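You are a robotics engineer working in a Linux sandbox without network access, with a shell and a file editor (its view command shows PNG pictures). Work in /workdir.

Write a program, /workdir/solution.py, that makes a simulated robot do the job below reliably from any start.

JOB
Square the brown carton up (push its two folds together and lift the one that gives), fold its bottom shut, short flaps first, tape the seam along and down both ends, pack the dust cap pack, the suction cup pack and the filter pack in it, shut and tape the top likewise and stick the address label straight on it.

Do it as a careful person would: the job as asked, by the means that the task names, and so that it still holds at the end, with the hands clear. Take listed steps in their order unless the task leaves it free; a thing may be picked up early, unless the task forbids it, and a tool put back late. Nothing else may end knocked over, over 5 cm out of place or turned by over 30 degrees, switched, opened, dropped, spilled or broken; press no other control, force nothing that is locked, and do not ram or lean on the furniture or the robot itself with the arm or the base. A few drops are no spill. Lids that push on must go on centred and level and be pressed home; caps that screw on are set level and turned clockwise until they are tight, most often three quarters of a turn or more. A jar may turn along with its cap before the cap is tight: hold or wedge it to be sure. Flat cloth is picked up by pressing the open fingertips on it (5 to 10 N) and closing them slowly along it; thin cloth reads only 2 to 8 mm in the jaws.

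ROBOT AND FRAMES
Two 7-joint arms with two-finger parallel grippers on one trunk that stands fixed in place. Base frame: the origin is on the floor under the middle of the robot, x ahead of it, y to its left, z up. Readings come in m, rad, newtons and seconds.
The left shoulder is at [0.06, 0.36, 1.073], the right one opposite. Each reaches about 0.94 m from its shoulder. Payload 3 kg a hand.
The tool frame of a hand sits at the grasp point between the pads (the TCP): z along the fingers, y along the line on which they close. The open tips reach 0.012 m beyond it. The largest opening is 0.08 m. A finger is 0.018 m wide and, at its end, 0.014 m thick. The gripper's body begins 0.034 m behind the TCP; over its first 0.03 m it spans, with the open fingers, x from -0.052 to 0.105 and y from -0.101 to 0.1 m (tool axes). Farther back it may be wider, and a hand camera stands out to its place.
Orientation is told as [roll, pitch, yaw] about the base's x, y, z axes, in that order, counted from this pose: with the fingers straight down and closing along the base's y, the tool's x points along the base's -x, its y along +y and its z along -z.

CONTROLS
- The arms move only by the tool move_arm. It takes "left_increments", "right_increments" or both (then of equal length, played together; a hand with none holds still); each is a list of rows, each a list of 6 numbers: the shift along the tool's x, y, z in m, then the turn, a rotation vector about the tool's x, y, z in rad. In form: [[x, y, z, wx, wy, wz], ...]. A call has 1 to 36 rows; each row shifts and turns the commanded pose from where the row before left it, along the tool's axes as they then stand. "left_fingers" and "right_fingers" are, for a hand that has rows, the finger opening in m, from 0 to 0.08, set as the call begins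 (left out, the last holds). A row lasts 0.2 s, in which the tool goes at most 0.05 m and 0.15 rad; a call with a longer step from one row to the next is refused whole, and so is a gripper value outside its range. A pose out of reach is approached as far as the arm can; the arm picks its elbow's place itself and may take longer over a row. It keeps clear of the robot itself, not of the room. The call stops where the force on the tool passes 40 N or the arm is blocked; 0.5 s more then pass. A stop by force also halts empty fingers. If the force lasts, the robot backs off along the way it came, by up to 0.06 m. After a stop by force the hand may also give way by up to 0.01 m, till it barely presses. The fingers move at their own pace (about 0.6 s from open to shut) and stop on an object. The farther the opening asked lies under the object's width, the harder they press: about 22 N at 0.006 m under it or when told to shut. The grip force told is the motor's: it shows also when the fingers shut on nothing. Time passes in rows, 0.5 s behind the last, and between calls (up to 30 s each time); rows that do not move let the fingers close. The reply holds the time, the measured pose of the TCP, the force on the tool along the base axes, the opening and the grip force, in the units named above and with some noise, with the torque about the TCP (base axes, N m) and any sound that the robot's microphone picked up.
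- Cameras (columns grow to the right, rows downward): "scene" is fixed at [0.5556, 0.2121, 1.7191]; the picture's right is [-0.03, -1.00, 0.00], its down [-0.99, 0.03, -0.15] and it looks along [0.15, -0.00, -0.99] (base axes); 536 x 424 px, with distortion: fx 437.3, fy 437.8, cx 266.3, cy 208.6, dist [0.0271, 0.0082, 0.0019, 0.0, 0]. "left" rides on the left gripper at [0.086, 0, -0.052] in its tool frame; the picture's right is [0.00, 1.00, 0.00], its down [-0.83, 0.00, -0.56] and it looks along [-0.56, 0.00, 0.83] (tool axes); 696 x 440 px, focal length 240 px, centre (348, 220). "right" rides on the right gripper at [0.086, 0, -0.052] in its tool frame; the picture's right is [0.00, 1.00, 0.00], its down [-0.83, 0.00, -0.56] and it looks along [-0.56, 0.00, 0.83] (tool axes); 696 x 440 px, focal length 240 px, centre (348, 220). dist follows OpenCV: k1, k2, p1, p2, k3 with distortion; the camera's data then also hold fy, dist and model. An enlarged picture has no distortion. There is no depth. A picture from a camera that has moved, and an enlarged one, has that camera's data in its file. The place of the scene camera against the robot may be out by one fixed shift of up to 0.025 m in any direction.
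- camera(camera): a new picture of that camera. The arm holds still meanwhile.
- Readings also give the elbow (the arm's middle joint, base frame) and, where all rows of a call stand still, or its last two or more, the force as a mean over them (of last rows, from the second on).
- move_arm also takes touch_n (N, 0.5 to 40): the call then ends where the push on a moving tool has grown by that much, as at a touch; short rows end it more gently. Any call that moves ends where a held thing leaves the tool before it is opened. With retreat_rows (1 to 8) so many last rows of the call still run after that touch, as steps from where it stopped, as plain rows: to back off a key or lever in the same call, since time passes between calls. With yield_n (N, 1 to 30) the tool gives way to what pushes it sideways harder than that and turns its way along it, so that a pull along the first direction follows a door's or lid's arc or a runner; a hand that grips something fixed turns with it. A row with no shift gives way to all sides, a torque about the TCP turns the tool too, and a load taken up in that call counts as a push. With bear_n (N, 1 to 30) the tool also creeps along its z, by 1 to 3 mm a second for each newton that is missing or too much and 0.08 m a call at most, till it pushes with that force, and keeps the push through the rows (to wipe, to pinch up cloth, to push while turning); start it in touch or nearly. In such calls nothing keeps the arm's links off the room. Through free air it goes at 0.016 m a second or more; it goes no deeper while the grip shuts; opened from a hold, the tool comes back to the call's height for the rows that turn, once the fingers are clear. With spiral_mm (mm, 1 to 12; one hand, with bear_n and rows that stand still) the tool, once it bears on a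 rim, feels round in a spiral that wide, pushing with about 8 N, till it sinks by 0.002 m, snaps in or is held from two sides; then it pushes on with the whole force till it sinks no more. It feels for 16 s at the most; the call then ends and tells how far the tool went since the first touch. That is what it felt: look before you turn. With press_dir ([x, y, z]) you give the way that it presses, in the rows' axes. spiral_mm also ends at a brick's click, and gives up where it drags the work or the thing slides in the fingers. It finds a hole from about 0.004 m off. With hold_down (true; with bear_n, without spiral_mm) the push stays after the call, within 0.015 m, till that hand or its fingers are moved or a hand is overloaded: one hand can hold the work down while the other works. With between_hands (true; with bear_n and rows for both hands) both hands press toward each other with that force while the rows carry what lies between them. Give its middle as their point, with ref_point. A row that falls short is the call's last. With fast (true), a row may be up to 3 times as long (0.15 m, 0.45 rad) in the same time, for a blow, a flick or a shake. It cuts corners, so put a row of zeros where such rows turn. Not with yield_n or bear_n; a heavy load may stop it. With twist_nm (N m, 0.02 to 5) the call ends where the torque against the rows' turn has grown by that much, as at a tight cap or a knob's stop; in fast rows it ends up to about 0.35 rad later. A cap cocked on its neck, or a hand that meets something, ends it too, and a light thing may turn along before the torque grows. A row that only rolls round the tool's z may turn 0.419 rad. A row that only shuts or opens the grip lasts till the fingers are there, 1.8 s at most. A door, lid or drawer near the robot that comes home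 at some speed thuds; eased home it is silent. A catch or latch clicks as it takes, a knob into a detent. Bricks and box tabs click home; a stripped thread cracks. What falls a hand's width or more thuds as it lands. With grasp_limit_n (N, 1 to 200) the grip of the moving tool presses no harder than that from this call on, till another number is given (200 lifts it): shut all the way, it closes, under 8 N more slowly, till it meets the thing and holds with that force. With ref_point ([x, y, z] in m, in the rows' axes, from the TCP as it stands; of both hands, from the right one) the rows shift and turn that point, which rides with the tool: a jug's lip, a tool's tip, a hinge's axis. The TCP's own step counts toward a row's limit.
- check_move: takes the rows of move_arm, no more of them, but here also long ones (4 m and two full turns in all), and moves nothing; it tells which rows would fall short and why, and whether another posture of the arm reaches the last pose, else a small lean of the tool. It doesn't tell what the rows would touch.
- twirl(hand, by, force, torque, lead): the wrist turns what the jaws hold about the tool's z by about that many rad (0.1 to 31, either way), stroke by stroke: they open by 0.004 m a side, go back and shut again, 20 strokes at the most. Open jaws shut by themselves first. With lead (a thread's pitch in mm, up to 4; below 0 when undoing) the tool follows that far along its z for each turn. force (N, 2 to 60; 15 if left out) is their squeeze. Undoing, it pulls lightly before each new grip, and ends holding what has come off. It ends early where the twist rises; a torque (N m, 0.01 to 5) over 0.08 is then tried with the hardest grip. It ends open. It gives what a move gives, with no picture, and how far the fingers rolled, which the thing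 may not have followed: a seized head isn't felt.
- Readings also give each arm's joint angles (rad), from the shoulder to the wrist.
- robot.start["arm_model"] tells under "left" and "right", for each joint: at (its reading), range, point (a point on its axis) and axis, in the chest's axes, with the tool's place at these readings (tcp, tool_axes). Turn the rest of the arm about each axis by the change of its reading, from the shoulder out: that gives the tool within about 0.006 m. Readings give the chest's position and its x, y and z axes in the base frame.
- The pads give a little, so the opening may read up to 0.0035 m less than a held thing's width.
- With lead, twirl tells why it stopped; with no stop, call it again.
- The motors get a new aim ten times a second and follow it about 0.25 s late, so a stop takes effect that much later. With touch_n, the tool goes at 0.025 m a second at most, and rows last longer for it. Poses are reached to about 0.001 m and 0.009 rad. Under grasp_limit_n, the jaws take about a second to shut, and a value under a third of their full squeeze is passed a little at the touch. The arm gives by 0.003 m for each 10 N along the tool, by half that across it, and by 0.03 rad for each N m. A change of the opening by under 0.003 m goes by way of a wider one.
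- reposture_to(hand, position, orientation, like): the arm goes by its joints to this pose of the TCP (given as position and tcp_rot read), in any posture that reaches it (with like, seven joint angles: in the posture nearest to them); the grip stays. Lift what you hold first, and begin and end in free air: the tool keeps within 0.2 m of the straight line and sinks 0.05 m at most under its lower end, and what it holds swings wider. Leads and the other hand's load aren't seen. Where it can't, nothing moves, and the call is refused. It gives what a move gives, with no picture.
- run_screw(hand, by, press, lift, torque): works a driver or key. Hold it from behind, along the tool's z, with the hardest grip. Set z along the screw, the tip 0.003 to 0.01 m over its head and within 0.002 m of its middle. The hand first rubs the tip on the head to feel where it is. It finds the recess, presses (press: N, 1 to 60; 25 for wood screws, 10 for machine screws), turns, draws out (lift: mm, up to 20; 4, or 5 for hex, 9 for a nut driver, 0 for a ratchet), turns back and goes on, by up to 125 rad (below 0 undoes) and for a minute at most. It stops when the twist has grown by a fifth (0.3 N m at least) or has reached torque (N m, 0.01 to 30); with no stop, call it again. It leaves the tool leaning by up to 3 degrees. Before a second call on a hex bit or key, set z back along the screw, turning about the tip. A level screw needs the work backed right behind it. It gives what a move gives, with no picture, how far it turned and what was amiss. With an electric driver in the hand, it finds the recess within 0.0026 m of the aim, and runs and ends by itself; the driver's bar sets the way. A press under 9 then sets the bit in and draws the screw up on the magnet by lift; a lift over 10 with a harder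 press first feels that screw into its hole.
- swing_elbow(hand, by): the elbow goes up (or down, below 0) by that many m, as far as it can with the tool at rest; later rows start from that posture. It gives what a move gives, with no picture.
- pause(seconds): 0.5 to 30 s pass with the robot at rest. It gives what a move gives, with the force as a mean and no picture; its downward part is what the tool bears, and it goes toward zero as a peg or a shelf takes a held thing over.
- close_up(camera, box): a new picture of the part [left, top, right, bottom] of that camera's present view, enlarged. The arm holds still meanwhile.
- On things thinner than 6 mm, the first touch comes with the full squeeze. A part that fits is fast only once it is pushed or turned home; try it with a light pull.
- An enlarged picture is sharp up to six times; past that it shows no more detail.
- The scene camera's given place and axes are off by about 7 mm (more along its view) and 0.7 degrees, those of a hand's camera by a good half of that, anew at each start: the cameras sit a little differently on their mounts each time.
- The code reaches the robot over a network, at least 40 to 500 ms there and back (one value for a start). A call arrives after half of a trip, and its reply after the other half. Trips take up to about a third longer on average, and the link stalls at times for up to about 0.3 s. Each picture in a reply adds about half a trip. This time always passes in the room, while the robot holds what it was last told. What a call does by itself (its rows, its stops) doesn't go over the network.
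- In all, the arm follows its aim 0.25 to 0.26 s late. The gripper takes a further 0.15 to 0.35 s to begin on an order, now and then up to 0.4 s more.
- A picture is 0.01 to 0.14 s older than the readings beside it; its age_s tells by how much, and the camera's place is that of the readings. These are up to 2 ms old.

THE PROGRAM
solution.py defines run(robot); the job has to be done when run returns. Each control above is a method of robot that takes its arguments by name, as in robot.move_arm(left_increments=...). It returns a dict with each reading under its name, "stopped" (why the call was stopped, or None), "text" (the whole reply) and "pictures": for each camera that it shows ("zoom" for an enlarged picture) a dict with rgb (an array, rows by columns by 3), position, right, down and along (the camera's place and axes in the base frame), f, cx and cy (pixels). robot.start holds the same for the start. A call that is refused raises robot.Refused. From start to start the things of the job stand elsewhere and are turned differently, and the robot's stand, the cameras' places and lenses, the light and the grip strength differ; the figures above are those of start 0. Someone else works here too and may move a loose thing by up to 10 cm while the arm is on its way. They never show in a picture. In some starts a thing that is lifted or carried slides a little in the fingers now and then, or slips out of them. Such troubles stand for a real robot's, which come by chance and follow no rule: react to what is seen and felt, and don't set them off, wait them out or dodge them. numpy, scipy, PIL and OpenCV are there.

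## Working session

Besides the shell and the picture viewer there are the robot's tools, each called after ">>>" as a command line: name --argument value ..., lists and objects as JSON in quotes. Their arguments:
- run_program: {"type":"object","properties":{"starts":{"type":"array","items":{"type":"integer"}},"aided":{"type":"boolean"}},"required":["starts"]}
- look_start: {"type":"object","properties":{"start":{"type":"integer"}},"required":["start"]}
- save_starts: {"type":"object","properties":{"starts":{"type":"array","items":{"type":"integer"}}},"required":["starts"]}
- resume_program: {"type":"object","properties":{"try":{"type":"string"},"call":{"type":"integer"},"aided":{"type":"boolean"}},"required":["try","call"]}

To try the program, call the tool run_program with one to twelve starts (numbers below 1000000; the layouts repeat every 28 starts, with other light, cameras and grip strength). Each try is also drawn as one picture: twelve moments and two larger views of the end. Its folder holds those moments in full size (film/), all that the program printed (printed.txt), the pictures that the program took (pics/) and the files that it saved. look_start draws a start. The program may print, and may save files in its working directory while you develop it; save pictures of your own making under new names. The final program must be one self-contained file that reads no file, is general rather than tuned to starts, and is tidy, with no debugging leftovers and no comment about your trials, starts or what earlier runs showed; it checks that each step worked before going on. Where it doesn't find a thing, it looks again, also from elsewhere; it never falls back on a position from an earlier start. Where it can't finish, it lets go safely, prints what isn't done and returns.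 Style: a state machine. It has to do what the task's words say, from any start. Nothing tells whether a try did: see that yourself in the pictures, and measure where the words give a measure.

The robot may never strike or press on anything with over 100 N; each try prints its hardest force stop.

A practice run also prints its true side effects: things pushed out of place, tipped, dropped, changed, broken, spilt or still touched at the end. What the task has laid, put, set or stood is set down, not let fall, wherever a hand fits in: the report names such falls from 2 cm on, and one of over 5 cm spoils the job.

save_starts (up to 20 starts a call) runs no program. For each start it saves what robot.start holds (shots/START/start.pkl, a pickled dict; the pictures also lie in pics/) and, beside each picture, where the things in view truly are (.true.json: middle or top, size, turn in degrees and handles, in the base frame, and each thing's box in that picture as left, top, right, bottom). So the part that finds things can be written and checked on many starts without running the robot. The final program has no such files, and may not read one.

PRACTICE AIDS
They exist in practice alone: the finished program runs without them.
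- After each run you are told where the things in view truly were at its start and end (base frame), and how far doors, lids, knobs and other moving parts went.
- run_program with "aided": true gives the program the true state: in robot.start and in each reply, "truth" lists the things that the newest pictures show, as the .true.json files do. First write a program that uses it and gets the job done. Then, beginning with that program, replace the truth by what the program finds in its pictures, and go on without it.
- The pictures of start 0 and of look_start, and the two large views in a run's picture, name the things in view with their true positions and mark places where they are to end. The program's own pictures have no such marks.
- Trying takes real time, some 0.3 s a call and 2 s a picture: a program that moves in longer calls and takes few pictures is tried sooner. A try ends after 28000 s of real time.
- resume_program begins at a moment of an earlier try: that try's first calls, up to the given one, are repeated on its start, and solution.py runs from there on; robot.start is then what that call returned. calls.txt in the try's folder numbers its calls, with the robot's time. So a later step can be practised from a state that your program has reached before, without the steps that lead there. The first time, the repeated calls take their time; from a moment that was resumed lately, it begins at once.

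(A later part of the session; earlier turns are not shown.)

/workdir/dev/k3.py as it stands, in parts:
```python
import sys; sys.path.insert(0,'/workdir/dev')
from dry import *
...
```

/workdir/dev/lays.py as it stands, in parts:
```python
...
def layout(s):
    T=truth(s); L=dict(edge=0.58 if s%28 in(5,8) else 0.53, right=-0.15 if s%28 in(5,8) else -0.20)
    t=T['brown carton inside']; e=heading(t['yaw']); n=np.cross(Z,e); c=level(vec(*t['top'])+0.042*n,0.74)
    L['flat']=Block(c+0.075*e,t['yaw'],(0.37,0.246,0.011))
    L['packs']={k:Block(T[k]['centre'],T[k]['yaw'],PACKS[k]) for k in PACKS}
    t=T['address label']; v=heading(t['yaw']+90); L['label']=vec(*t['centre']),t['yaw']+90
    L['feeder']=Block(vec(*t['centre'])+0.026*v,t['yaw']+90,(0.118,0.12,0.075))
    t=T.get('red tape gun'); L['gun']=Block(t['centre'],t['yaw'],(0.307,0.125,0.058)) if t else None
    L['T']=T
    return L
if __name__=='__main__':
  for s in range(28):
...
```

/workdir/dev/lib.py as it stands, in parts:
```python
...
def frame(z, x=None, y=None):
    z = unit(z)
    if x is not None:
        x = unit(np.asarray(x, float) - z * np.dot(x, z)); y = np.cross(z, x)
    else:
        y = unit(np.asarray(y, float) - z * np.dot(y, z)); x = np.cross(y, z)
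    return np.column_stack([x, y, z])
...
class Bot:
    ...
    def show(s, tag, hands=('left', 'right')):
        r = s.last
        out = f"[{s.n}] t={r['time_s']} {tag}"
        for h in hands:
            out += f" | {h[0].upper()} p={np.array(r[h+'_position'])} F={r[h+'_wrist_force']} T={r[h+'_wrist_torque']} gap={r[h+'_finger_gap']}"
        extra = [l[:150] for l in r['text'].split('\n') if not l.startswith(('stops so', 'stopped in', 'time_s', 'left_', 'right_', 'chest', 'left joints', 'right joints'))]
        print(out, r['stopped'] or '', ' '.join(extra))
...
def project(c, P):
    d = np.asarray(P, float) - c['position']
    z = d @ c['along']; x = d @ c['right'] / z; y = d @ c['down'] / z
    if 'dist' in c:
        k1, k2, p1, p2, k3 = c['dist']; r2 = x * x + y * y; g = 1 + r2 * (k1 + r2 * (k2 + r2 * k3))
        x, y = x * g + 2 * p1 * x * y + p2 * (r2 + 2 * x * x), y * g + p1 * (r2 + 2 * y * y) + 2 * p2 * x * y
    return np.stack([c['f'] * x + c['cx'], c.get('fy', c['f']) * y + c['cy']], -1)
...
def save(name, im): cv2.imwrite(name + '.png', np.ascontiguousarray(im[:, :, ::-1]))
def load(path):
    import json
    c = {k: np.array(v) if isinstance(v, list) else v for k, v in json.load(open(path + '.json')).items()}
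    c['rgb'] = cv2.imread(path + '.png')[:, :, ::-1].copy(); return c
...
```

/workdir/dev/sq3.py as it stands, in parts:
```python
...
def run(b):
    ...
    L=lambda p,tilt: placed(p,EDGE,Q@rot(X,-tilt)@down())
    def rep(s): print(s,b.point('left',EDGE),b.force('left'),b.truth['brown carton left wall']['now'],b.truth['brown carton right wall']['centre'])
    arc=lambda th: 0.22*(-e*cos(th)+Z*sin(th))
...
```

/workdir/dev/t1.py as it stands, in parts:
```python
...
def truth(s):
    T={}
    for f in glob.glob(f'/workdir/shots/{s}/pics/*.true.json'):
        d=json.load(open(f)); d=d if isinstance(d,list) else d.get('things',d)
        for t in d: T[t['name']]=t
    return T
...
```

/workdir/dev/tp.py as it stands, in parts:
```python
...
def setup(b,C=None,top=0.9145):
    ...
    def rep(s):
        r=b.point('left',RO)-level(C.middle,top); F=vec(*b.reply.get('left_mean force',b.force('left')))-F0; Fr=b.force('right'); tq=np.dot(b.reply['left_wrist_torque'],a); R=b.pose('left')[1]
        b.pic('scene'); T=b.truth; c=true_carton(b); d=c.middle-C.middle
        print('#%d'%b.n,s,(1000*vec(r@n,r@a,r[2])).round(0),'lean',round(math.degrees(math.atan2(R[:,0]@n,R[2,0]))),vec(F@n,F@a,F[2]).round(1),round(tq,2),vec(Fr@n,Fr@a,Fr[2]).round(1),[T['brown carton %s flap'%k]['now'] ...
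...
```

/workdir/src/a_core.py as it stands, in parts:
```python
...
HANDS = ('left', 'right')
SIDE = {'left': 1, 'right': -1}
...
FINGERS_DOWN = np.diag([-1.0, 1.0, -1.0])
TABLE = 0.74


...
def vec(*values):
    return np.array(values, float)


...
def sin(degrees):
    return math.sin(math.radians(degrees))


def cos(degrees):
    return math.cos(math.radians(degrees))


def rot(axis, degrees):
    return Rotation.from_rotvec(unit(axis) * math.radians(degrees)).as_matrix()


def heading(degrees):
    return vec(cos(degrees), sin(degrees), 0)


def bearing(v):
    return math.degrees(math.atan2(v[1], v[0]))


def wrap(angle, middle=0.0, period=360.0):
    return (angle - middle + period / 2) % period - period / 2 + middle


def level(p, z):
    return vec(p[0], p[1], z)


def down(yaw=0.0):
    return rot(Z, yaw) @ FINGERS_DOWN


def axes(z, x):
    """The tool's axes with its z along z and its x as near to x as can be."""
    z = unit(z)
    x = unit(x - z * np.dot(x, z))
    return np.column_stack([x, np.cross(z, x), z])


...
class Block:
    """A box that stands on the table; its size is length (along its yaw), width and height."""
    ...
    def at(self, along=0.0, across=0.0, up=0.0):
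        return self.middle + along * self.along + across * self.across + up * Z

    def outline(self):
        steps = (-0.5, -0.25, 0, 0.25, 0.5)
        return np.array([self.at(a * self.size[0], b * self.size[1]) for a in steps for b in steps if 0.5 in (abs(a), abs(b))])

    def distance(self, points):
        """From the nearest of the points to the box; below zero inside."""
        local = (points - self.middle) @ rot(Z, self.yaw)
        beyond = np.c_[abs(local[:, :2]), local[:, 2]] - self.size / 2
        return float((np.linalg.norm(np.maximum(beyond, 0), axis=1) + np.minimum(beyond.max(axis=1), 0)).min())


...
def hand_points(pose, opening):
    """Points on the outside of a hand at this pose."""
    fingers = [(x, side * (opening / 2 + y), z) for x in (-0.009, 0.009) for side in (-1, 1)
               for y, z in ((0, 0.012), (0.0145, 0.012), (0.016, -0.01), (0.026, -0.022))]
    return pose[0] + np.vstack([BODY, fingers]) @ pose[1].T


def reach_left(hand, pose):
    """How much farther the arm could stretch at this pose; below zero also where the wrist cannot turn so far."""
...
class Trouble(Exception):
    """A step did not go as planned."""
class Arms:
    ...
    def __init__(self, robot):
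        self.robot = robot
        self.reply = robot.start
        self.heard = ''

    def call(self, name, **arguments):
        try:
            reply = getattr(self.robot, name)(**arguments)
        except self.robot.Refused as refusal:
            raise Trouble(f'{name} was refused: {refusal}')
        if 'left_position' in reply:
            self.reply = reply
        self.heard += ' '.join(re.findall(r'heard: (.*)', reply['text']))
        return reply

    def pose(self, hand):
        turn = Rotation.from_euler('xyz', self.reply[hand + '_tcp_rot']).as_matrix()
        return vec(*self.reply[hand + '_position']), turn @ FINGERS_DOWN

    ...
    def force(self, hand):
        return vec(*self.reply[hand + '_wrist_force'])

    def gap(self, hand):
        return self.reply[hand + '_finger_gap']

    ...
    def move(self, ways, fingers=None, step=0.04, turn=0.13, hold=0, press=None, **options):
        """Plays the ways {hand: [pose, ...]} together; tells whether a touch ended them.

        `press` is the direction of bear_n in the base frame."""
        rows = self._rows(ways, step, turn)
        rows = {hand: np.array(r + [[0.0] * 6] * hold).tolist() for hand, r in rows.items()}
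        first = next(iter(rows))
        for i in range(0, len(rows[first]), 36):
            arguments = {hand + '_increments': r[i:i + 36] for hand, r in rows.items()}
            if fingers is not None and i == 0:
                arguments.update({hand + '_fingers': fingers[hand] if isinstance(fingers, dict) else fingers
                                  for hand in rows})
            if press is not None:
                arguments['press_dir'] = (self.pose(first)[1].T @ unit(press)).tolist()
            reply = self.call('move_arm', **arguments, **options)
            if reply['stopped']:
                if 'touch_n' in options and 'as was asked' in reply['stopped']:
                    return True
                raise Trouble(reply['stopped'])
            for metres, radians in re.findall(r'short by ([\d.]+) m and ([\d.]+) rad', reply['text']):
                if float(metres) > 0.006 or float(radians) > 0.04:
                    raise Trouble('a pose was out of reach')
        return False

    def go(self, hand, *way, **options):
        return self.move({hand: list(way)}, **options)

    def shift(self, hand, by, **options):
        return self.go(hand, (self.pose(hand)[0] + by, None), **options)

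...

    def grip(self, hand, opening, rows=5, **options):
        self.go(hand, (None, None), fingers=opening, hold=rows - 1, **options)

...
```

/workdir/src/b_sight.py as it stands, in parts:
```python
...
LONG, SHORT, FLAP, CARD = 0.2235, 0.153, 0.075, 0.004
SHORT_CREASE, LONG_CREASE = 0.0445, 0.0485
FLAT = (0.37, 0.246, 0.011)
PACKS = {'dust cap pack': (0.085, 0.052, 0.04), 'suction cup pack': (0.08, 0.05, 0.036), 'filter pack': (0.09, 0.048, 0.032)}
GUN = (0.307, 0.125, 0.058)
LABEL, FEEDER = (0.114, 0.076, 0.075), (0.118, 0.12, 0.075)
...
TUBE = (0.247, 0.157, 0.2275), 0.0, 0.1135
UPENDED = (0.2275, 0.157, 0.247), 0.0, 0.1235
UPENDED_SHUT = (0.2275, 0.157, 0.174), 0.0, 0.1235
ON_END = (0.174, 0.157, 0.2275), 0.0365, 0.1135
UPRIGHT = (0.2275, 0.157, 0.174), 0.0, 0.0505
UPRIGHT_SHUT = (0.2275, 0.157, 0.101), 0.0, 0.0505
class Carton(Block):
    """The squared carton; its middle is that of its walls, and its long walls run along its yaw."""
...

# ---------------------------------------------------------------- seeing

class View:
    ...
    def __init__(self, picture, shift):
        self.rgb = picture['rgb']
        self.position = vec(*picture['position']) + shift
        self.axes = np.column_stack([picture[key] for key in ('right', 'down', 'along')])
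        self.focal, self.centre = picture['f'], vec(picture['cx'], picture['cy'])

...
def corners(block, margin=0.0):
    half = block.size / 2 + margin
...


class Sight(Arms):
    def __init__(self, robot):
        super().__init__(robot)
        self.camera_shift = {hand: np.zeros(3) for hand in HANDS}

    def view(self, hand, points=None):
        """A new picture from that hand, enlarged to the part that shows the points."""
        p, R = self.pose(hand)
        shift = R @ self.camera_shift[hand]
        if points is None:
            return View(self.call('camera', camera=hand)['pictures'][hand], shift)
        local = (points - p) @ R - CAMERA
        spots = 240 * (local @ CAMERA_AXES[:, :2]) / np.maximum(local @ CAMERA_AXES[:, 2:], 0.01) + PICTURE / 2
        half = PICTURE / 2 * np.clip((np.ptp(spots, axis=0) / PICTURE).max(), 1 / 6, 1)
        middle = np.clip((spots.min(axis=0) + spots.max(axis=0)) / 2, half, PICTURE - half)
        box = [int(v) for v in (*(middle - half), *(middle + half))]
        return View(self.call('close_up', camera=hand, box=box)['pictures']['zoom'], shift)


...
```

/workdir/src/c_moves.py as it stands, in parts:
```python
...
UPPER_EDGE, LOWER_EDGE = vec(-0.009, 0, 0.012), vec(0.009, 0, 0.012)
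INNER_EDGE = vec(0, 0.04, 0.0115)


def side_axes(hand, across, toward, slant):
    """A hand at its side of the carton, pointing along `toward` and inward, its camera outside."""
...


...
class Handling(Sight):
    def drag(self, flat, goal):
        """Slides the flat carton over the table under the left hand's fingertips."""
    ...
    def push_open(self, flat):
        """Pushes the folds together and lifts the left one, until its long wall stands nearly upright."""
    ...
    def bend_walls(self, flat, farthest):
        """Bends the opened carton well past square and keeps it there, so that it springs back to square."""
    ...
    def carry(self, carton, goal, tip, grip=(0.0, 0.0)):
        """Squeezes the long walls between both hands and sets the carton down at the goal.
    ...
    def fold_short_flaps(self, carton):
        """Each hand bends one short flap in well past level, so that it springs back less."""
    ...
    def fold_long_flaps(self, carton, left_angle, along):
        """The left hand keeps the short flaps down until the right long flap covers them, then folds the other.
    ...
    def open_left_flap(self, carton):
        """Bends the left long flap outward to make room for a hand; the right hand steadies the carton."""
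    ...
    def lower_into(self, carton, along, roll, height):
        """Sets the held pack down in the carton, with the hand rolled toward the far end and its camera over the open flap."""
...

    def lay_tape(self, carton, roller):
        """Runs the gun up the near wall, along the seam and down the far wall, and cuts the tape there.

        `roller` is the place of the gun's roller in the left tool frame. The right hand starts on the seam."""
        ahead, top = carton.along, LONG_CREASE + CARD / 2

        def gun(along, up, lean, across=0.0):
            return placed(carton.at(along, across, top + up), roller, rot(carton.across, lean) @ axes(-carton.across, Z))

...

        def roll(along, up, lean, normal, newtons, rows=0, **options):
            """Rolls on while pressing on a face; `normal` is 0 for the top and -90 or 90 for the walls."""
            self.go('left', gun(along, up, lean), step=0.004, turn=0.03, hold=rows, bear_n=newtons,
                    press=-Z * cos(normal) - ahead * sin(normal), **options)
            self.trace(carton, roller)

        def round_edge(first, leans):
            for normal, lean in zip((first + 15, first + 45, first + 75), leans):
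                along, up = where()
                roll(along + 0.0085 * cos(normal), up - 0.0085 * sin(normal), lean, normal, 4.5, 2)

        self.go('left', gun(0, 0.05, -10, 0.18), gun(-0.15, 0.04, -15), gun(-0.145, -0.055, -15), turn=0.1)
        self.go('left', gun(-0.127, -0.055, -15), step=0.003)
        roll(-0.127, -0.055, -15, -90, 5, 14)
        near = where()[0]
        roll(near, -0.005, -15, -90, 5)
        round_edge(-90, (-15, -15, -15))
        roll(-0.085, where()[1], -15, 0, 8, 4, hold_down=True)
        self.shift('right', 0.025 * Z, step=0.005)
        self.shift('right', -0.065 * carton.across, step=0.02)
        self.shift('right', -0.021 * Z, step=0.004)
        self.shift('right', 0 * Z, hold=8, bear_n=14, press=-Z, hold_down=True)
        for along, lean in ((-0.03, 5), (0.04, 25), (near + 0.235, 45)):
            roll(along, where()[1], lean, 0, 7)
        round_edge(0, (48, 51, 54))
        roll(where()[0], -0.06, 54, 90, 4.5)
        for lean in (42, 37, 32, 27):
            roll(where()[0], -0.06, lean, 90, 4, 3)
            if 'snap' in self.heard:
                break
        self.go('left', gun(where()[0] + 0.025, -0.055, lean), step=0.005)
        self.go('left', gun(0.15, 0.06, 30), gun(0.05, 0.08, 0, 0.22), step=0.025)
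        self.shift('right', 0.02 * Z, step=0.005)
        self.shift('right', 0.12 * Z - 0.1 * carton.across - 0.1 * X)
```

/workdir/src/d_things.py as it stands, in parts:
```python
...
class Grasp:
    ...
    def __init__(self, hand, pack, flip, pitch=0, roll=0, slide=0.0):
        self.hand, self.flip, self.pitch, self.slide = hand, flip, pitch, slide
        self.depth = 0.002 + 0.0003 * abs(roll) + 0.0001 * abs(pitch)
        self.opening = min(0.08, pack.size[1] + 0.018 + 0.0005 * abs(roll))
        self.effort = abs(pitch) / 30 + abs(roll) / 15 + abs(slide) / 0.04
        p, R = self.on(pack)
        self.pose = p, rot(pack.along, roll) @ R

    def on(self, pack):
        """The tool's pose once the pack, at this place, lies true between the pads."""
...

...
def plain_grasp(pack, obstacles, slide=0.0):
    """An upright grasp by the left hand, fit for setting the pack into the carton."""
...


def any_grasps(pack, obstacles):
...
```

View /workdir/view/a.png

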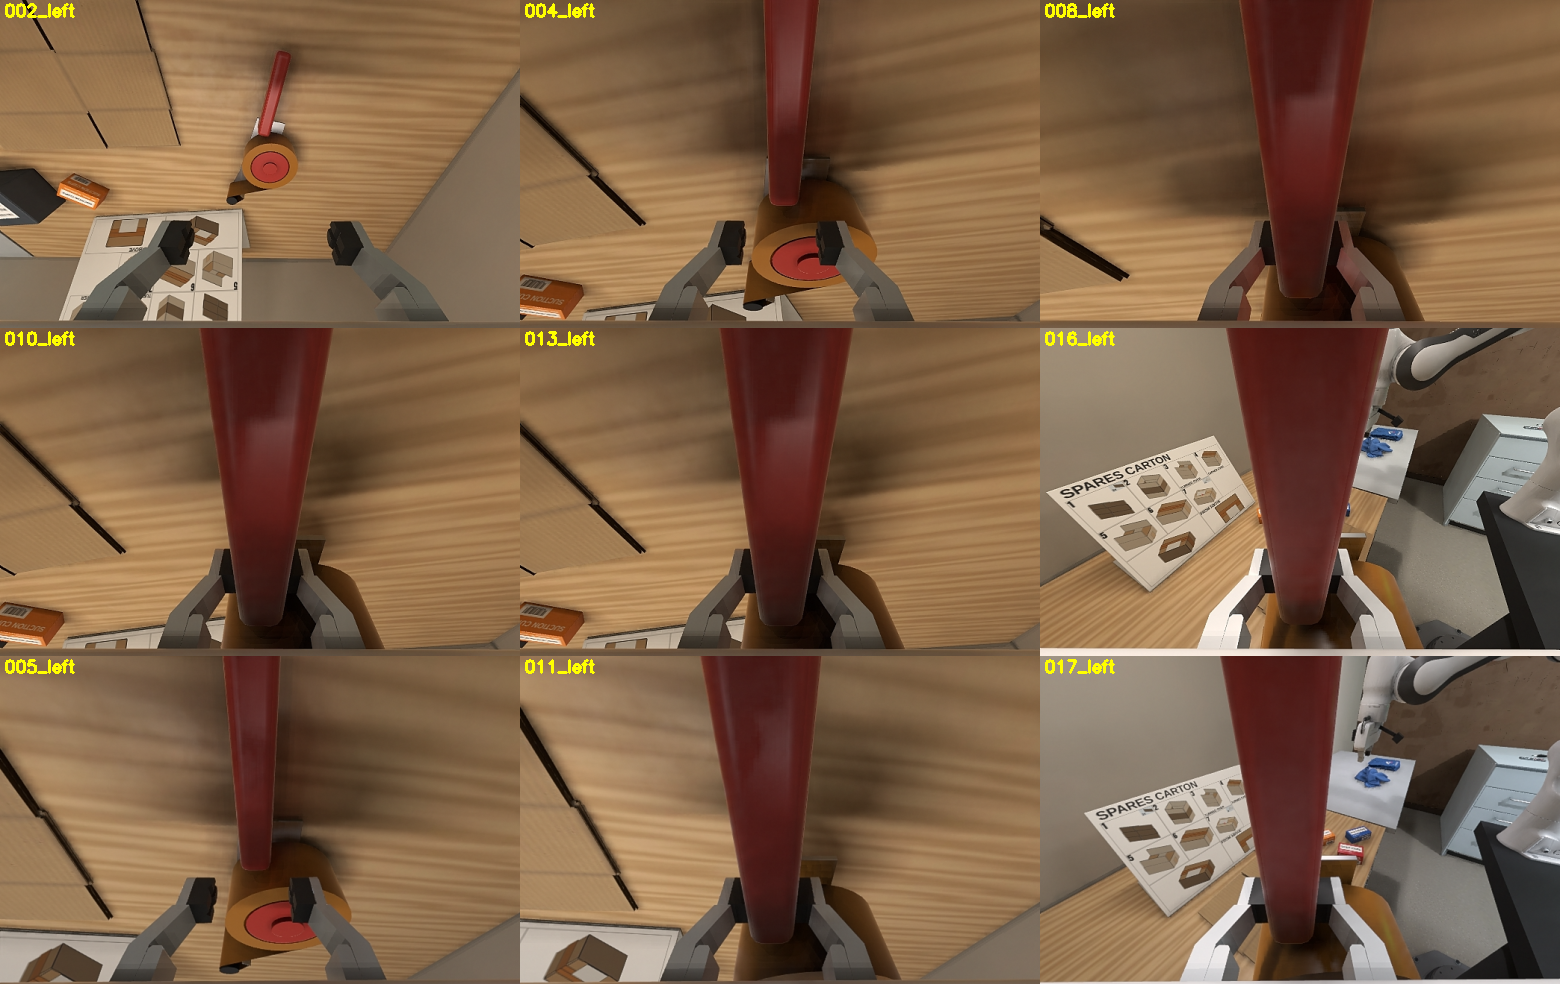

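```bash
cd /workdir; python3 - <<'E'
p='src/a_core.py'; s=open(p).read()
s=s.replace('''TABLE = 0.74
''','''TABLE, ABOVE_ALL = 0.74, 1.06
REST = {'left': (0.52, 0.56, 1.1), 'right': (0.45, -0.4, 1.1)}
''')
s=s.replace('''    def grip(self, hand, opening''','''    def travel(self, goals, **options):
        """Brings the hands {hand: pose} to their poses by way of a height that clears everything on the table."""
        def high(p):
            return level(p, max(p[2], ABOVE_ALL))

        self.move({hand: [(high(self.pose(hand)[0]), None), (high(p), R), (p, R)] for hand, (p, R) in goals.items()}, **options)

    def withdraw(self, *hands):
        self.travel({hand: (vec(*REST[hand]), down(-20 * SIDE[hand])) for hand in hands})

    def grip(self, hand, opening''')
open(p,'w').write(s)

p='src/c_moves.py'; s=open(p).read()
old=s[s.index('    def lay_tape'):s.index('        def roll(along')]
new='''    def lay_tape(self, carton, hold):
        """Runs the gun up the near wall, along the seam and down the far wall, and cuts the tape there.

        `hold` tells how the gun lies in the left hand. The right hand starts on the seam."""
        ahead, top, roller = carton.along, LONG_CREASE + CARD / 2, hold.point(ROLLER)

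        def gun(along, up, lean, across=0.0):
            return hold.placed(carton.at(along, across, top + up), ROLLER, rot(carton.across, lean) @ axes(-carton.across, Z))

        def where():
            offset = self.point('left', roller) - carton.at(up=top)
            return offset @ ahead, offset[2]

'''
s=s.replace(old,new)
s=s.replace("INNER_EDGE = vec(0, 0.04, 0.0115)\n","INNER_EDGE = vec(0, 0.04, 0.0115)\nROLLER = vec(-0.1766, -0.032, 0)\n")
s=s.replace('''        self.go('left', gun(0, 0.05, -10, 0.18), gun(-0.15, 0.04, -15), gun(-0.145, -0.055, -15), turn=0.1)
''','''        self.heard = ''
        self.go('left', gun(0, 0.05, -10, 0.18), gun(-0.15, 0.04, -15), gun(-0.145, -0.055, -15), turn=0.1)
''')
s=s.replace('''        roll(where()[0], -0.06, 54, 90, 4.5)
''','''        self.heard = ''
        roll(where()[0], -0.06, 54, 90, 4.5)
''')
s+='''
    def take_label(self, label):
        """Pinches the end that stands out from the feeder and peels the label off."""
        R = axes(label.along * cos(30) - Z * sin(30), -label.across)

        def pose(back, up):
            return placed(level(label.at(-0.015 - back), TABLE + LABEL[2] + 0.002 + up), vec(0, 0, 0.031), R)

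        self.go('right', pose(0.04, 0.0), fingers=0.056)
        self.go('right', pose(0, 0), step=0.008)
        self.grip('right', 0.0, 7)
        self.rep('pinched', ['right'], True)
        for way in ([pose(0.03, 0.005)], [pose(0.06, 0.035), pose(0.09, 0.085)]):
            try:
                self.go('right', *way, step=0.005)
            except Trouble as trouble:
                print('peel', trouble)

    def lay_label(self, carton):
        """Sets the label's free end on the carton, lowers the rest, and lets go while the left hand holds it down."""
        top, side = LONG_CREASE + CARD / 2, -0.028

        def lowered(angle, pitch, up=0.0):
            point = carton.at(0.057 - 0.072 * cos(angle), side, top + 0.002 + 0.072 * sin(angle) + up)
            return placed(point, vec(0, 0, 0.043), axes(carton.along * cos(pitch) - Z * sin(pitch), -carton.across))

        def finger(along, up):
            R = side_axes('left', rot(Z, -20) @ carton.across, -Z, 48)
            return placed(carton.at(along, side + 0.005, top + up), LOWER_EDGE, R)

        def press(along, **options):
            self.go('left', finger(along, 0.02), finger(along, 0.004), step=0.015, fingers=0.002)
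            self.shift('left', 0 * Z, hold=8, bear_n=8, press=-Z, **options)

        self.travel({'right': lowered(42, 30, 0.05), 'left': finger(0.035, 0.15)})
        self.go('right', *[lowered(*at) for at in ((42, 30), (35, 33), (25, 40), (12, 47), (0, 52))], step=0.005)
        press(0.035, hold_down=True)
        self.grip('right', 0.012, 3)
        self.shift('right', -0.025 * self.pose('right')[1][:, 2], step=0.003)
        self.shift('right', 0.05 * Z - 0.1 * carton.along - 0.1 * carton.across)
        for along in (0.0, -0.038):
            self.shift('left', 0.015 * Z, step=0.005)
            press(along)
        self.shift('left', 0.02 * Z, step=0.005)
'''
open(p,'w').write(s)

p='src/b_sight.py'; s=open(p).read()
s=s.replace('''# ---------------------------------------------------------------- seeing
''','''class Hold:
    """How far a held thing has slid and turned from where it was meant to lie in the tool frame."""

    def __init__(self, slide=(0.0, 0.0, 0.0), turn=0.0):
        self.slide, self.turn = vec(*slide), rot(Y, turn)

    def point(self, local):
        return self.slide + self.turn @ local

    def placed(self, point, local, R):
        return placed(point, self.point(local), R @ self.turn.T)


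# ---------------------------------------------------------------- seeing
''')
open(p,'w').write(s)
E
cat > src/e_job.py <<'E'


# ---------------------------------------------------------------- the job

WORK_YAW = 32
PLACES = {'dust cap pack': (0.015, 0.043, 36), 'suction cup pack': (0.0, -0.002, 0), 'filter pack': (0.0, -0.002, 0)}


class Job(Handling):

    def __init__(self, robot):
        super().__init__(robot)
        self.packs, self.packed = {}, []
        self.flat = self.carton = self.gun = self.gun_home = self.label = None

    # ------------------------------------------------------------ packs

    def obstacles(self, but=None):
        feeder = Block(self.label.at(0.026), self.label.yaw, FEEDER)
        others = [pack for name, pack in self.packs.items() if name != but and name not in self.packed]
        return others + [feeder, self.gun, self.carton.hull if self.carton else self.flat]

    def in_the_way(self, pack):
        return self.work_zone.distance(pack.outline()) < 0

    def slots(self, name):
        """Free places on the table beside the work zone."""
        size, obstacles = self.packs[name].size, self.obstacles(name)
        slots = [Block((x, y), yaw, size) for x in self.near_edge + np.arange(0.04, 0.34, 0.015)
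                 for y in self.right_edge + np.arange(0.025, 0.16, 0.01) for yaw in (0, 90)]
        return [slot for slot in slots
                if not self.in_the_way(slot) and (slot.outline()[:, :2] > (self.near_edge - 0.005, self.right_edge - 0.005)).all()
                and min(block.distance(slot.outline()) for block in obstacles) > 0.02]

    def plan_move(self, name, rate):
        """A grasp for the pack and the slot that it can be set down in; `rate` gives a slot's cost, or None."""
        obstacles = self.obstacles(name)
        slots = sorted(((rate(slot), i, slot) for i, slot in enumerate(self.slots(name))), key=lambda r: (r[0] is None, r[0], r[1]))
        for grasp in any_grasps(self.packs[name], obstacles)[:25]:
            for cost, _, slot in slots:
                effort = None if cost is None else grasp.cost(grasp.on(slot), obstacles)
                if effort is not None and effort < grasp.effort + 0.3:
                    return grasp, slot
        return None

    def pick(self, name, choose):
        """Looks at the pack from close by and lifts it with the grasp that `choose` gives first."""
        for _ in range(3):
            plan, before = choose(), self.packs[name]
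            if plan is None:
                return None
            grasp = plan[0]
            self.withdraw(*[hand for hand in HANDS if hand != grasp.hand])
            p, R = grasp.pose
            self.travel({grasp.hand: (p + 0.14 * Z, R)}, fingers=0.08)
            self.packs[name] = self.find_pack(name, grasp.hand)
            if np.linalg.norm(self.packs[name].middle - before.middle) < 0.012:
                break
        else:
            raise Trouble(f'the {name} does not stay put')
        p, R = grasp.aimed(self.packs[name])
        self.go(grasp.hand, (p + 0.04 * Z, R), fingers=grasp.opening)
        self.go(grasp.hand, (p, R), step=0.008)
        self.grip(grasp.hand, 0.0, 6)
        self.rep('grip ' + name, [grasp.hand], True)
        self.shift(grasp.hand, 0.06 * Z, step=0.015)
        if abs(self.gap(grasp.hand) - self.packs[name].size[1]) > 0.008:
            raise Trouble(f'the {name} is not in the hand')
        return plan

    def move_pack(self, name, rate):
        plan = self.pick(name, lambda: self.plan_move(name, rate))
        if plan is None:
            return False
        grasp, slot = plan
        p, R = grasp.on(slot)
        print('move', name, grasp.hand, grasp.pitch, grasp.roll, grasp.slide, slot.middle, slot.yaw)
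        self.move({grasp.hand: [(level(self.pose(grasp.hand)[0], 0.9), None), (level(p, 0.9), R), (p + 0.012 * Z, R)]})
        self.go(grasp.hand, (p - 0.008 * Z, R), step=0.002, touch_n=3)
        self.grip(grasp.hand, min(0.08, self.gap(grasp.hand) + 0.016), 4)
        self.shift(grasp.hand, 0.08 * Z, step=0.02)
        self.packs[name] = slot
        return True

    # ------------------------------------------------------------ carton

    def bring(self, spot, yaw):
        """Looks for the carton and sets it on the spot, if it is not there."""
        for _ in range(3):
            self.carton = self.find_carton(self.carton)
            goal = Carton(spot, yaw, self.carton.stance)
            if np.linalg.norm(self.carton.middle - goal.middle) < 0.02 and abs(self.carton.yaw - yaw) < 5:
                return
            low = self.carton.middle[2] < TABLE + 0.1
            self.carry(self.carton, goal, 0, (0, 0.02 if low else 0))
            self.carton = goal
        raise Trouble('the carton does not stay on its spot')

    def tip(self, stance, grip=(0, 0)):
        goal = Carton(self.spot, 0, stance)
        self.carry(self.carton, goal, 90, grip)
        self.carton = goal

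    def shut(self, left_angle, stance):
        self.fold_short_flaps(self.carton)
        self.fold_long_flaps(self.carton, left_angle, 0.05)
        self.carton = Carton(self.carton.middle, self.carton.yaw, stance)

    # ------------------------------------------------------------ gun

    def gun_grasp(self, gun, up=0.0, hold=Hold()):
        return hold.placed(level(gun.at(-0.035, -0.019), TABLE + 0.029 + up), np.zeros(3), down(gun.yaw))

    def tape(self):
        self.carton = self.find_carton(self.carton, ['left'])
        self.travel({'left': self.gun_grasp(self.gun, 0.2)}, fingers=0.08)
        self.gun = self.find_gun()
        self.gun_home = self.gun_home or self.gun
        self.go('left', self.gun_grasp(self.gun, 0.05), fingers=0.042)
        self.go('left', self.gun_grasp(self.gun), step=0.015)
        self.grip('left', 0.0, 8)
        if abs(self.gap('left') - 0.021) > 0.006:
            raise Trouble('the gun is not in the hand')
        self.note_handle()
        self.shift('left', 0.08 * Z, step=0.015)
        self.go('left', (level(self.pose('left')[0], 1.0), None))
        upright = rot(self.carton.across, -10) @ axes(-self.carton.across, Z)
        self.go('left', placed(level(self.carton.at(0, 0.25), self.carton.middle[2] + 0.11), ROLLER, upright), turn=0.1)
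        self.lay_tape(self.carton, self.gun_hold())
        self.go('left', self.gun_grasp(self.gun_home, 0.25), turn=0.1)
        hold = self.gun_hold()
        self.go('left', self.gun_grasp(self.gun_home, 0.025, hold))
        self.go('left', self.gun_grasp(self.gun_home, -0.01, hold), step=0.002, touch_n=4)
        self.rep('gun down', ['left'], True)
        self.grip('left', 0.042, 4)
        self.shift('left', 0.1 * Z, step=0.02)
        self.gun = self.gun_home

    # ------------------------------------------------------------ states

    def survey(self):
        self.look_round()
        self.spot = vec(self.near_edge + 0.095, 0.19 - 0.8 * max(0, self.near_edge - 0.53), 0)
        self.work_zone = Block(self.spot + vec(0.03, 0.085, 0), 0, (0.4, 0.66, 0.3))
        return 'clear_packs'

    def clear_packs(self):
        waiting = [name for name, pack in self.packs.items() if self.in_the_way(pack)]
        if not waiting:
            self.withdraw('right')
            return 'align_carton'
        for name in sorted(waiting, key=lambda name: self.packs[name].middle[1]):
            if self.move_pack(name, lambda slot: slot.middle[0] + 0.3 * abs(slot.middle[1] + 0.08)
                              + (plain_grasp(slot, self.obstacles(name)) is None)):
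                return 'clear_packs'
        raise Trouble('no pack in the way can be moved')

    def align_carton(self):
        goal = Block(self.spot + vec(0.005, 0.1, 0), -90, FLAT)
        for _ in range(4):
            self.flat = self.find_flat(self.flat)
            if np.linalg.norm(self.flat.middle - goal.middle) < 0.012 and abs(self.flat.yaw - goal.yaw) < 4:
                return 'square_carton'
            self.drag(self.flat, goal)
            self.flat = goal
        raise Trouble('the flat carton does not follow the hand')

    def square_carton(self):
        self.push_open(self.flat)
        self.bend_walls(self.flat, 132)
        self.carton = Carton(self.flat.at(0.095), self.flat.yaw + 90, TUBE)
        return 'upend_carton'

    def upend_carton(self):
        self.carton = self.find_carton(self.carton)
        self.tip(UPENDED)
        return 'shut_bottom'

    def shut_bottom(self):
        self.bring(self.spot, WORK_YAW)
        self.shut(0, UPENDED_SHUT)
        return 'tape_bottom'

    def tape_bottom(self):
        self.tape()
        return 'turn_on_end'

    def turn_on_end(self):
        self.bring(self.spot, 0)
        self.tip(ON_END)
        return 'turn_upright'

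    def turn_upright(self):
        self.carton = self.find_carton(self.carton)
        self.tip(UPRIGHT, (-0.018, 0))
        return 'make_room'

    def make_room(self):
        self.bring(self.spot, WORK_YAW)
        self.open_left_flap(self.carton)
        self.carton = self.find_carton(self.carton)
        return 'pack'

    def pack(self):
        name = next((name for name in PACKS if name not in self.packed), None)
        if name is None:
            return 'shut_top'
        slide, along, roll = PLACES[name]

        def direct():
            grasp = plain_grasp(self.packs[name], self.obstacles(name), slide)
            return grasp and (grasp,)

        if self.pick(name, direct) is None:
            def handy(slot):
                grasp = plain_grasp(slot, self.obstacles(name), slide)
                return grasp and grasp.cost(grasp.pose, self.obstacles(name))

            if not self.move_pack(name, handy):
                raise Trouble(f'the {name} cannot be fetched')
            return 'pack'
        self.look_inside(name)
        below = self.packs['suction cup pack'].size[2] if name == 'filter pack' else 0
        self.lower_into(self.carton, along, roll, TABLE + 0.009 + below + self.packs[name].size[2] + roll / 36 * 0.011)
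        self.packed.append(name)
        self.look_inside(None)
        return 'pack'

    def shut_top(self):
        self.carton = self.find_carton(self.carton)
        self.shut(-48, UPRIGHT_SHUT)
        return 'tape_top'

    def tape_top(self):
        self.tape()
        return 'stick_label'

    def stick_label(self):
        def pinch(label, back, up):
            R = axes(label.along * cos(30) - Z * sin(30), -label.across)
            return placed(level(label.at(-0.015 - back), TABLE + LABEL[2] + 0.002 + up), vec(0, 0, 0.031), R)

        hand = np.vstack([hand_points(pinch(self.label, back, 0), 0.056) for back in (0, 0.04)])
        spots = [self.spot + shift * Y for shift in np.arange(0, 0.1, 0.02)]
        self.bring(max(spots, key=lambda spot: min(0.025, Carton(spot, WORK_YAW, UPRIGHT_SHUT).hull.distance(hand))), WORK_YAW)
        self.withdraw('left')
        self.travel({'right': pinch(self.label, 0.04, 0.06)}, fingers=0.056)
        self.label = self.find_label()
        self.take_label(self.label)
        self.label_look()
        self.lay_label(self.carton)
        self.carton = self.find_carton(self.carton)
        return 'finish'

    def finish(self):
        self.withdraw(*HANDS)
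        return None
E
python3 - <<'E'
p='/workdir/src/d_things.py'; s=open(p).read()
s=s.replace("self.hand, self.flip, self.pitch, self.slide = hand, flip, pitch, slide","self.hand, self.flip, self.pitch, self.roll, self.slide = hand, flip, pitch, roll, slide")
s=s.replace('''        p, R = self.on(pack)
        self.pose = p, rot(pack.along, roll) @ R
''','''        self.pose = self.aimed(pack)

    def aimed(self, pack):
        """The tool's pose for gripping the pack at this place."""
        p, R = self.on(pack)
        return p, rot(pack.along, self.roll) @ R
''')
open(p,'w').write(s)
E
cat > dev/dv.py <<'E'
import sys, glob, pickle, time, os
sys.path.insert(0,'/workdir/dev')
for _f in sorted(glob.glob('/workdir/src/[a-y]_*.py')): exec(compile(open(_f).read(),_f,'exec'))
import lib
np.set_printoptions(precision=3, suppress=True, linewidth=160)
def true_carton(b):
    T=b.truth; g=lambda *ks: next((np.array(T[k]['centre']) for k in ks if k in T),None)
    f,k,l,r=g('brown carton'),g('brown carton back wall'),g('brown carton left wall'),g('brown carton right wall')
    if abs(l[2]-r[2])<.1: return (l+r)/2,wrap(bearing(l-r),0,180)
    return (f+k+l+r)/4,wrap(bearing(f-k)-90,0,180)
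class Dev(Job):
    loud=False; verbose=True
    def __init__(s, robot):
        super().__init__(robot); s.truth={}; s.n=0; s.note(robot.start); s.sc=None; s.k=0
    def note(s,r):
        for t in r.get('truth',[]) or []: s.truth[t['name']]=t
    def call(s,name,**kw):
        s.n+=1; r=super().call(name,**kw); s.note(r)
        for l in r['text'].split('\n'):
            if 'out of reach' in l: print('#%d'%s.n,l[:10],l[l.find('('):][:160])
            if 'heard' in l and (s.loud or 'rip' not in l): print('   #%d'%s.n,l[:80])
        return r
    def rep(s,tag,hands=HANDS,t=False):
        print('#%d'%s.n,tag,*[f"{h[0].upper()}{s.pose(h)[0]} F{s.force(h)}"+(f" T{s.reply[h+'_wrist_torque']} g{s.gap(h)}" if t else '') for h in hands])
    def angles(s): return ' '.join('%s=%s'%(''.join(w[0] for w in n.split()[2:]),round(t['now'])) for n,t in sorted(s.truth.items()) if 'now' in t and ('flap' in n or 'left' in n) and abs(t['now'])>1.5)
    def sq(s,a,f): print('#%d'%s.n,'sq',a,np.round(f,1),s.truth.get('brown carton left wall',{}).get('now'))
    def dbg(s,tag):
        F=[s.force(h) for h in HANDS]; c=s.carton
        print('#%d'%s.n,tag,'F',*[vec(f@c.along,f@c.across,f[2]).round(1) for f in F],s.angles())
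    def trace(s,C,RO):
        r=s.point('left',RO)-C.at(up=0.0505); F=vec(*s.reply.get('left_mean force',s.force('left')))+4.3*Z; R=s.pose('left')[1]; n,a=C.along,C.across
        print('#%d'%s.n,(1000*vec(r@n,r@a,r[2])).round(0),round(math.degrees(math.atan2(R[:,0]@n,R[2,0]))),vec(F@n,F@a,F[2]).round(1),round(np.dot(s.reply['left_wrist_torque'],a),2),*[l[6:40] for l in s.reply['text'].split('\n') if 'heard' in l])
    def pic(s,cam,name=None):
        p=s.call('camera',camera=cam)['pictures'][cam]
        if cam=='scene': s.sc=p
        if name: lib.save(name,p['rgb'])
        return p
    def around(s,p,size,name,cam='scene'):
        if cam!='scene':
            v=s.view(cam,np.array(p)+size/2*np.vstack([np.eye(3),-np.eye(3)])); lib.save(name,v.rgb); return v
        c=s.sc or s.pic('scene')
        u,v=lib.project(c,np.array(p,float)); k=c['f']*size/2/np.dot(np.array(p)-c['position'],c['along']); W,H=536,424
        z=s.call('close_up',camera=cam,box=[int(x) for x in (max(0,u-k*W/H),max(0,v-k),min(W,u+k*W/H),min(H,v+k))])['pictures']['zoom']
        if name: lib.save(name,z['rgb'])
        return z
    def dump(s,tag,views,**extra):
        s.k+=1
        pickle.dump(dict(tag=tag,views={k:dict(rgb=v.rgb,position=v.position,axes=v.axes,focal=v.focal,centre=v.centre) for k,v in views.items()},truth=dict(s.truth),poses={h:s.pose(h) for h in HANDS},gaps={h:s.gap(h) for h in HANDS},**extra),open('d%03d_%s.pkl'%(s.n,tag),'wb'))
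    KEEP=('packs','packed','flat','carton','gun','gun_home','label','near_edge','right_edge','spot','work_zone','camera_shift','truth')
    def play(s,state='survey',until=None):
        t0=time.time()
        try:
            while state and state!=until:
                print('== #%d %s t=%d real=%d'%(s.n,state,s.reply['time_s'],time.time()-t0))
                pickle.dump((state,{k:getattr(s,k) for k in s.KEEP if hasattr(s,k)}),open('state%03d.pkl'%s.n,'wb'))
                state=getattr(s,state)()
        except Trouble as e:
            print('TROUBLE',e,[l[:300] for l in s.reply['text'].split('\n') if 'reach' in l]); s.rep('at',t=True); s.pic('scene','zz'); print(s.angles())
        print('calls',s.n,'real',round(time.time()-t0))
    def resume(s,run,n,until=None,state=None):
        st,d=pickle.load(open(glob.glob('/workdir/runs/%s*/state%03d.pkl'%(run,n))[0],'rb')); s.__dict__.update(d); s.n=n; s.play(state or st,until)
class Stub(Dev):
    "truth instead of sight, with the pictures kept"
    def true_flat(s):
        t=s.truth['brown carton inside']; e=heading(t['yaw']); return Block(vec(*t['top'])+0.042*np.cross(Z,e)+0.075*e,t['yaw'],FLAT)
    def true_label(s):
        t=s.truth['address label']; return Block(t['centre'],t['yaw']+90,LABEL)
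    def true_pack(s,name):
        t=s.truth[name]; old=s.packs.get(name); return Block(t['centre'],wrap(t['yaw'],old.yaw if old else 0,180),PACKS[name])
    def true_gun(s):
        t=s.truth['red tape gun']; return Block(t['centre'],t['yaw'],GUN)
    def look_round(s):
        s.travel({'left':(vec(.6,.47,1.08),down()),'right':(vec(.6,.03,1.08),down())},fingers=0.08)
        V={}
        for h in HANDS:
            V[h]=s.view(h); p,R=s.pose(h)
            V[h+'_pads']=s.view(h,p+np.array([(x,y,z) for x in(-.012,.012) for y in(-.062,.062) for z in(-.012,.014)])@R.T)
        s.dump('survey',V)
        s.flat=s.true_flat(); s.label=s.true_label(); s.gun=s.true_gun(); s.packs={n:s.true_pack(n) for n in PACKS}
        far=int(os.getcwd().split('start')[-1])%28 in (5,8); s.near_edge,s.right_edge=(.58,-.15) if far else (.53,-.2)
    def find_flat(s,guess):
        s.travel({'left':(level(guess.middle-0.1*X,1.02),down())},fingers=0.08)
        s.dump('flat',{'left':s.view('left',corners(guess,0.03))},guess=guess); f=s.true_flat(); print('flat',f.middle,f.yaw); return f
    def find_pack(s,name,hand):
        s.dump('pack',{hand:s.view(hand,corners(s.packs[name],0.04))},name=name,guess=s.packs[name]); return s.true_pack(name)
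    def find_carton(s,guess,hands=HANDS):
        top=TABLE+guess.size[2]
        s.travel({h:(level(guess.hull.at(0,SIDE[h]*0.12),top+0.16),side_axes(h,guess.across,-Z,90)) for h in hands},fingers=0.08)
        s.dump('carton',{h:s.view(h,corners(guess.hull,0.03)) for h in hands},guess=guess); m,y=true_carton(s); c=Carton(m,y,guess.stance)
        print('carton',m,round(y,1),'off',(m-guess.middle)*1000,s.angles()); return c
    def find_gun(s):
        s.dump('gun',{'left':s.view('left')},guess=s.gun); return s.true_gun()
    def note_handle(s): s.dump('handle0',{'left':s.view('left')})
    def gun_hold(s):
        s.dump('handle',{'left':s.view('left')}); g=s.truth['red tape gun']; p,R=s.pose('left'); c=R.T@(g['centre']-p); h=R.T@(g['handles'][0]-p); print('hold',c,h,g['tilt'],s.gap('left'))
        d=h-c; sig=-math.degrees(math.atan2(d[2],d[0]))
        if abs(R[2,0])>.9: sig=np.sign(sig)*abs(g['tilt']-90)
        if abs(sig)<1.5: sig=0
        Q=rot(Y,sig); return Hold((c-Q@vec(-0.035,0.019,0))*(1,0,1)*(sig!=0 or abs(c[0]+.035)>.004),sig)
    def find_label(s):
        s.dump('label',{'right':s.view('right',corners(s.label,0.02))},guess=s.label); return s.true_label()
    def label_look(s):
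        C=s.carton; R=axes(C.along*cos(30)-Z*sin(30),-C.across); p=C.at(-0.03,-0.028,0.17)
        s.travel({'right':(p,R),'left':(level(C.at(0.03,0.08),1.08),side_axes('left',C.across,-Z,90))},fingers={'left':.08,'right':0.0})
        s.dump('held_label',{'left':s.view('left'),'right':s.view('right')}); t=s.truth['address label']; p,R=s.pose('right'); print('label',R.T@(t['centre']-p),t['yaw'],t['tilt'])
    def look_inside(s,name):
        C=s.carton; s.travel({'left':(level(C.at(0,-0.06),1.06),side_axes('left',C.across,-Z,90))})
        s.dump('inside',{'left':s.view('left')},name=name,guess=C); m,y=true_carton(s); s.carton=Carton(m,y,C.stance)
        if not name: print('inside',[( ((vec(*s.truth[n]['centre'])-m)@rot(Z,y)*1000).round(0).tolist(),round(s.truth[n]['yaw']-y),s.truth[n]['tilt']) for n in s.packed])
E
cat > dev/dry.py <<'E'
from dv import *
from lays import layout
class DryRobot:
    class Refused(Exception): pass
    def __init__(s):
        s.P={'left':[vec(.45,.45,1.05),down(0)],'right':[vec(.5,-.2,1.05),down(0)]}; s.g={'left':.08,'right':.08}; s.log=[]; s.tag=''; s.start=s.reply(); s.n=0
    def reply(s):
        r=dict(stopped=None,text='',time_s=0)
        for h,(p,R) in s.P.items():
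            r.update({h+'_position':list(p),h+'_tcp_rot':list(Rotation.from_matrix(R@FINGERS_DOWN).as_euler('xyz')),h+'_wrist_force':[0,3.,4.],h+'_finger_gap':s.g[h],h+'_wrist_torque':[0,0,0]})
        return r
    def move_arm(s,**k):
        s.n+=1
        for h in HANDS:
            s.g[h]=k.get(h+'_fingers',s.g[h])
            if s.g[h]==0: s.g[h]=0.021 if 'tape' in s.tag else 0.05
            for row in k.get(h+'_increments',[]):
                assert np.linalg.norm(row[:3])<=.05 and np.linalg.norm(row[3:])<=.15,(s.tag,row)
                p,R=s.P[h]; s.P[h]=[p+R@row[:3],R@Rotation.from_rotvec(row[3:]).as_matrix()]; s.log.append((s.tag,h,*s.P[h],s.g[h]))
        return s.reply()
    def pause(s,**k): return s.reply()
class Dry(Job):
    def dbg(s,t): pass
    def rep(s,*a,**k): pass
    sq=trace=note_handle=label_look=look_inside=rep
    def look_round(s):
        L=s.L; s.flat=L['flat']; s.label=Block(*L['label'],LABEL); s.gun=L['gun'] or Block((.75,.62),0,GUN); s.packs=dict(L['packs']); s.near_edge,s.right_edge=L['edge'],L['right']
    def find_flat(s,g): return g
    def find_pack(s,n,h): return s.packs[n]
    def find_carton(s,guess,hands=HANDS):
        top=TABLE+guess.size[2]
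        s.travel({h:(level(guess.hull.at(0,SIDE[h]*0.12),top+0.16),side_axes(h,guess.across,-Z,90)) for h in hands},fingers=0.08); return guess
    def find_gun(s): return s.gun
    def gun_hold(s): return Hold()
    def find_label(s): return s.label
def dry(k,check=True):
    r=DryRobot(); j=Dry(r); j.L=layout(k); state='survey'; out={}
    try:
        while state:
            r.tag=state; n0=len(r.log); st=state; state=getattr(j,state)()
            if not check: continue
            obs=j.obstacles()[:-2]
            for tag,h,p,R,g in r.log[n0:]:
                o=out.setdefault((tag,h),[9,9]); o[0]=min(o[0],reach_left(h,(p,R)))
                if 'pack' not in tag and 'label' not in tag: o[1]=min([o[1]]+[b.distance(hand_points((p,R),g)) for b in obs])
    except Trouble as e: print('TROUBLE',state,e)
    print(k,'calls',r.n,*['%s/%s reach %.3f'%(t,h[0],v[0]) for (t,h),v in out.items() if v[0]<0.005],*['%s/%s clear %.3f'%(t,h[0],v[1]) for (t,h),v in out.items() if v[1]<0.015],sep='; ')
    return r,j
if __name__=='__main__':
    for k in map(int,sys.argv[1:]): t=time.time(); dry(k); print('   %.1f s'%(time.time()-t))
E
cd dev; python3 dry.py 0 1 5 8 23
```

```text
move filter pack left 0 0 0 [ 0.585 -0.085  0.756] 0
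move dust cap pack left 0 0 0 [ 0.57  -0.175  0.76 ] 0
TROUBLE clear_packs no pack in the way can be moved
0; calls; 20
   4.9 s
move suction cup pack right 0 0 0 [ 0.735 -0.085  0.758] 0
move dust cap pack right 0 0 0 [ 0.75  -0.175  0.76 ] 0
TROUBLE pack the dust cap pack cannot be fetched
1; calls; 178; square_carton/r reach -1.000; upend_carton/r reach -1.000; shut_bottom/r reach -0.026; tape_bottom/l reach -1.000; turn_on_end/r reach -0.001; make_room/r reach -0.001
   10.3 s
move filter pack right 12 0 0 [ 0.635 -0.125  0.756] 0
move dust cap pack right 0 0 0 [ 0.755 -0.125  0.76 ] 0
TROUBLE clear_packs no pack in the way can be moved
5; calls; 20
   2.4 s
move filter pack left 0 0 0 [ 0.635 -0.125  0.756] 0
move dust cap pack right 0 0 0 [ 0.755 -0.125  0.76 ] 0
TROUBLE clear_packs no pack in the way can be moved
8; calls; 20
   2.7 s
move dust cap pack left 0 0 0 [ 0.57  -0.085  0.76 ] 0
TROUBLE pack the suction cup pack cannot be fetched
23; calls; 180; square_carton/r reach -1.000; upend_carton/r reach -1.000; shut_bottom/r reach -0.026; tape_bottom/l reach -1.000; turn_on_end/r reach -0.001; make_room/r reach -0.001; pack/r reach -0.001; make_room/r clear 0.001
   7.8 s/workdir/src/a_core.py:147: UserWarning: Gimbal lock detected. Setting third angle to zero since it is not possible to uniquely determine all angles.
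  reply = getattr(self.robot, name)(**arguments)
```

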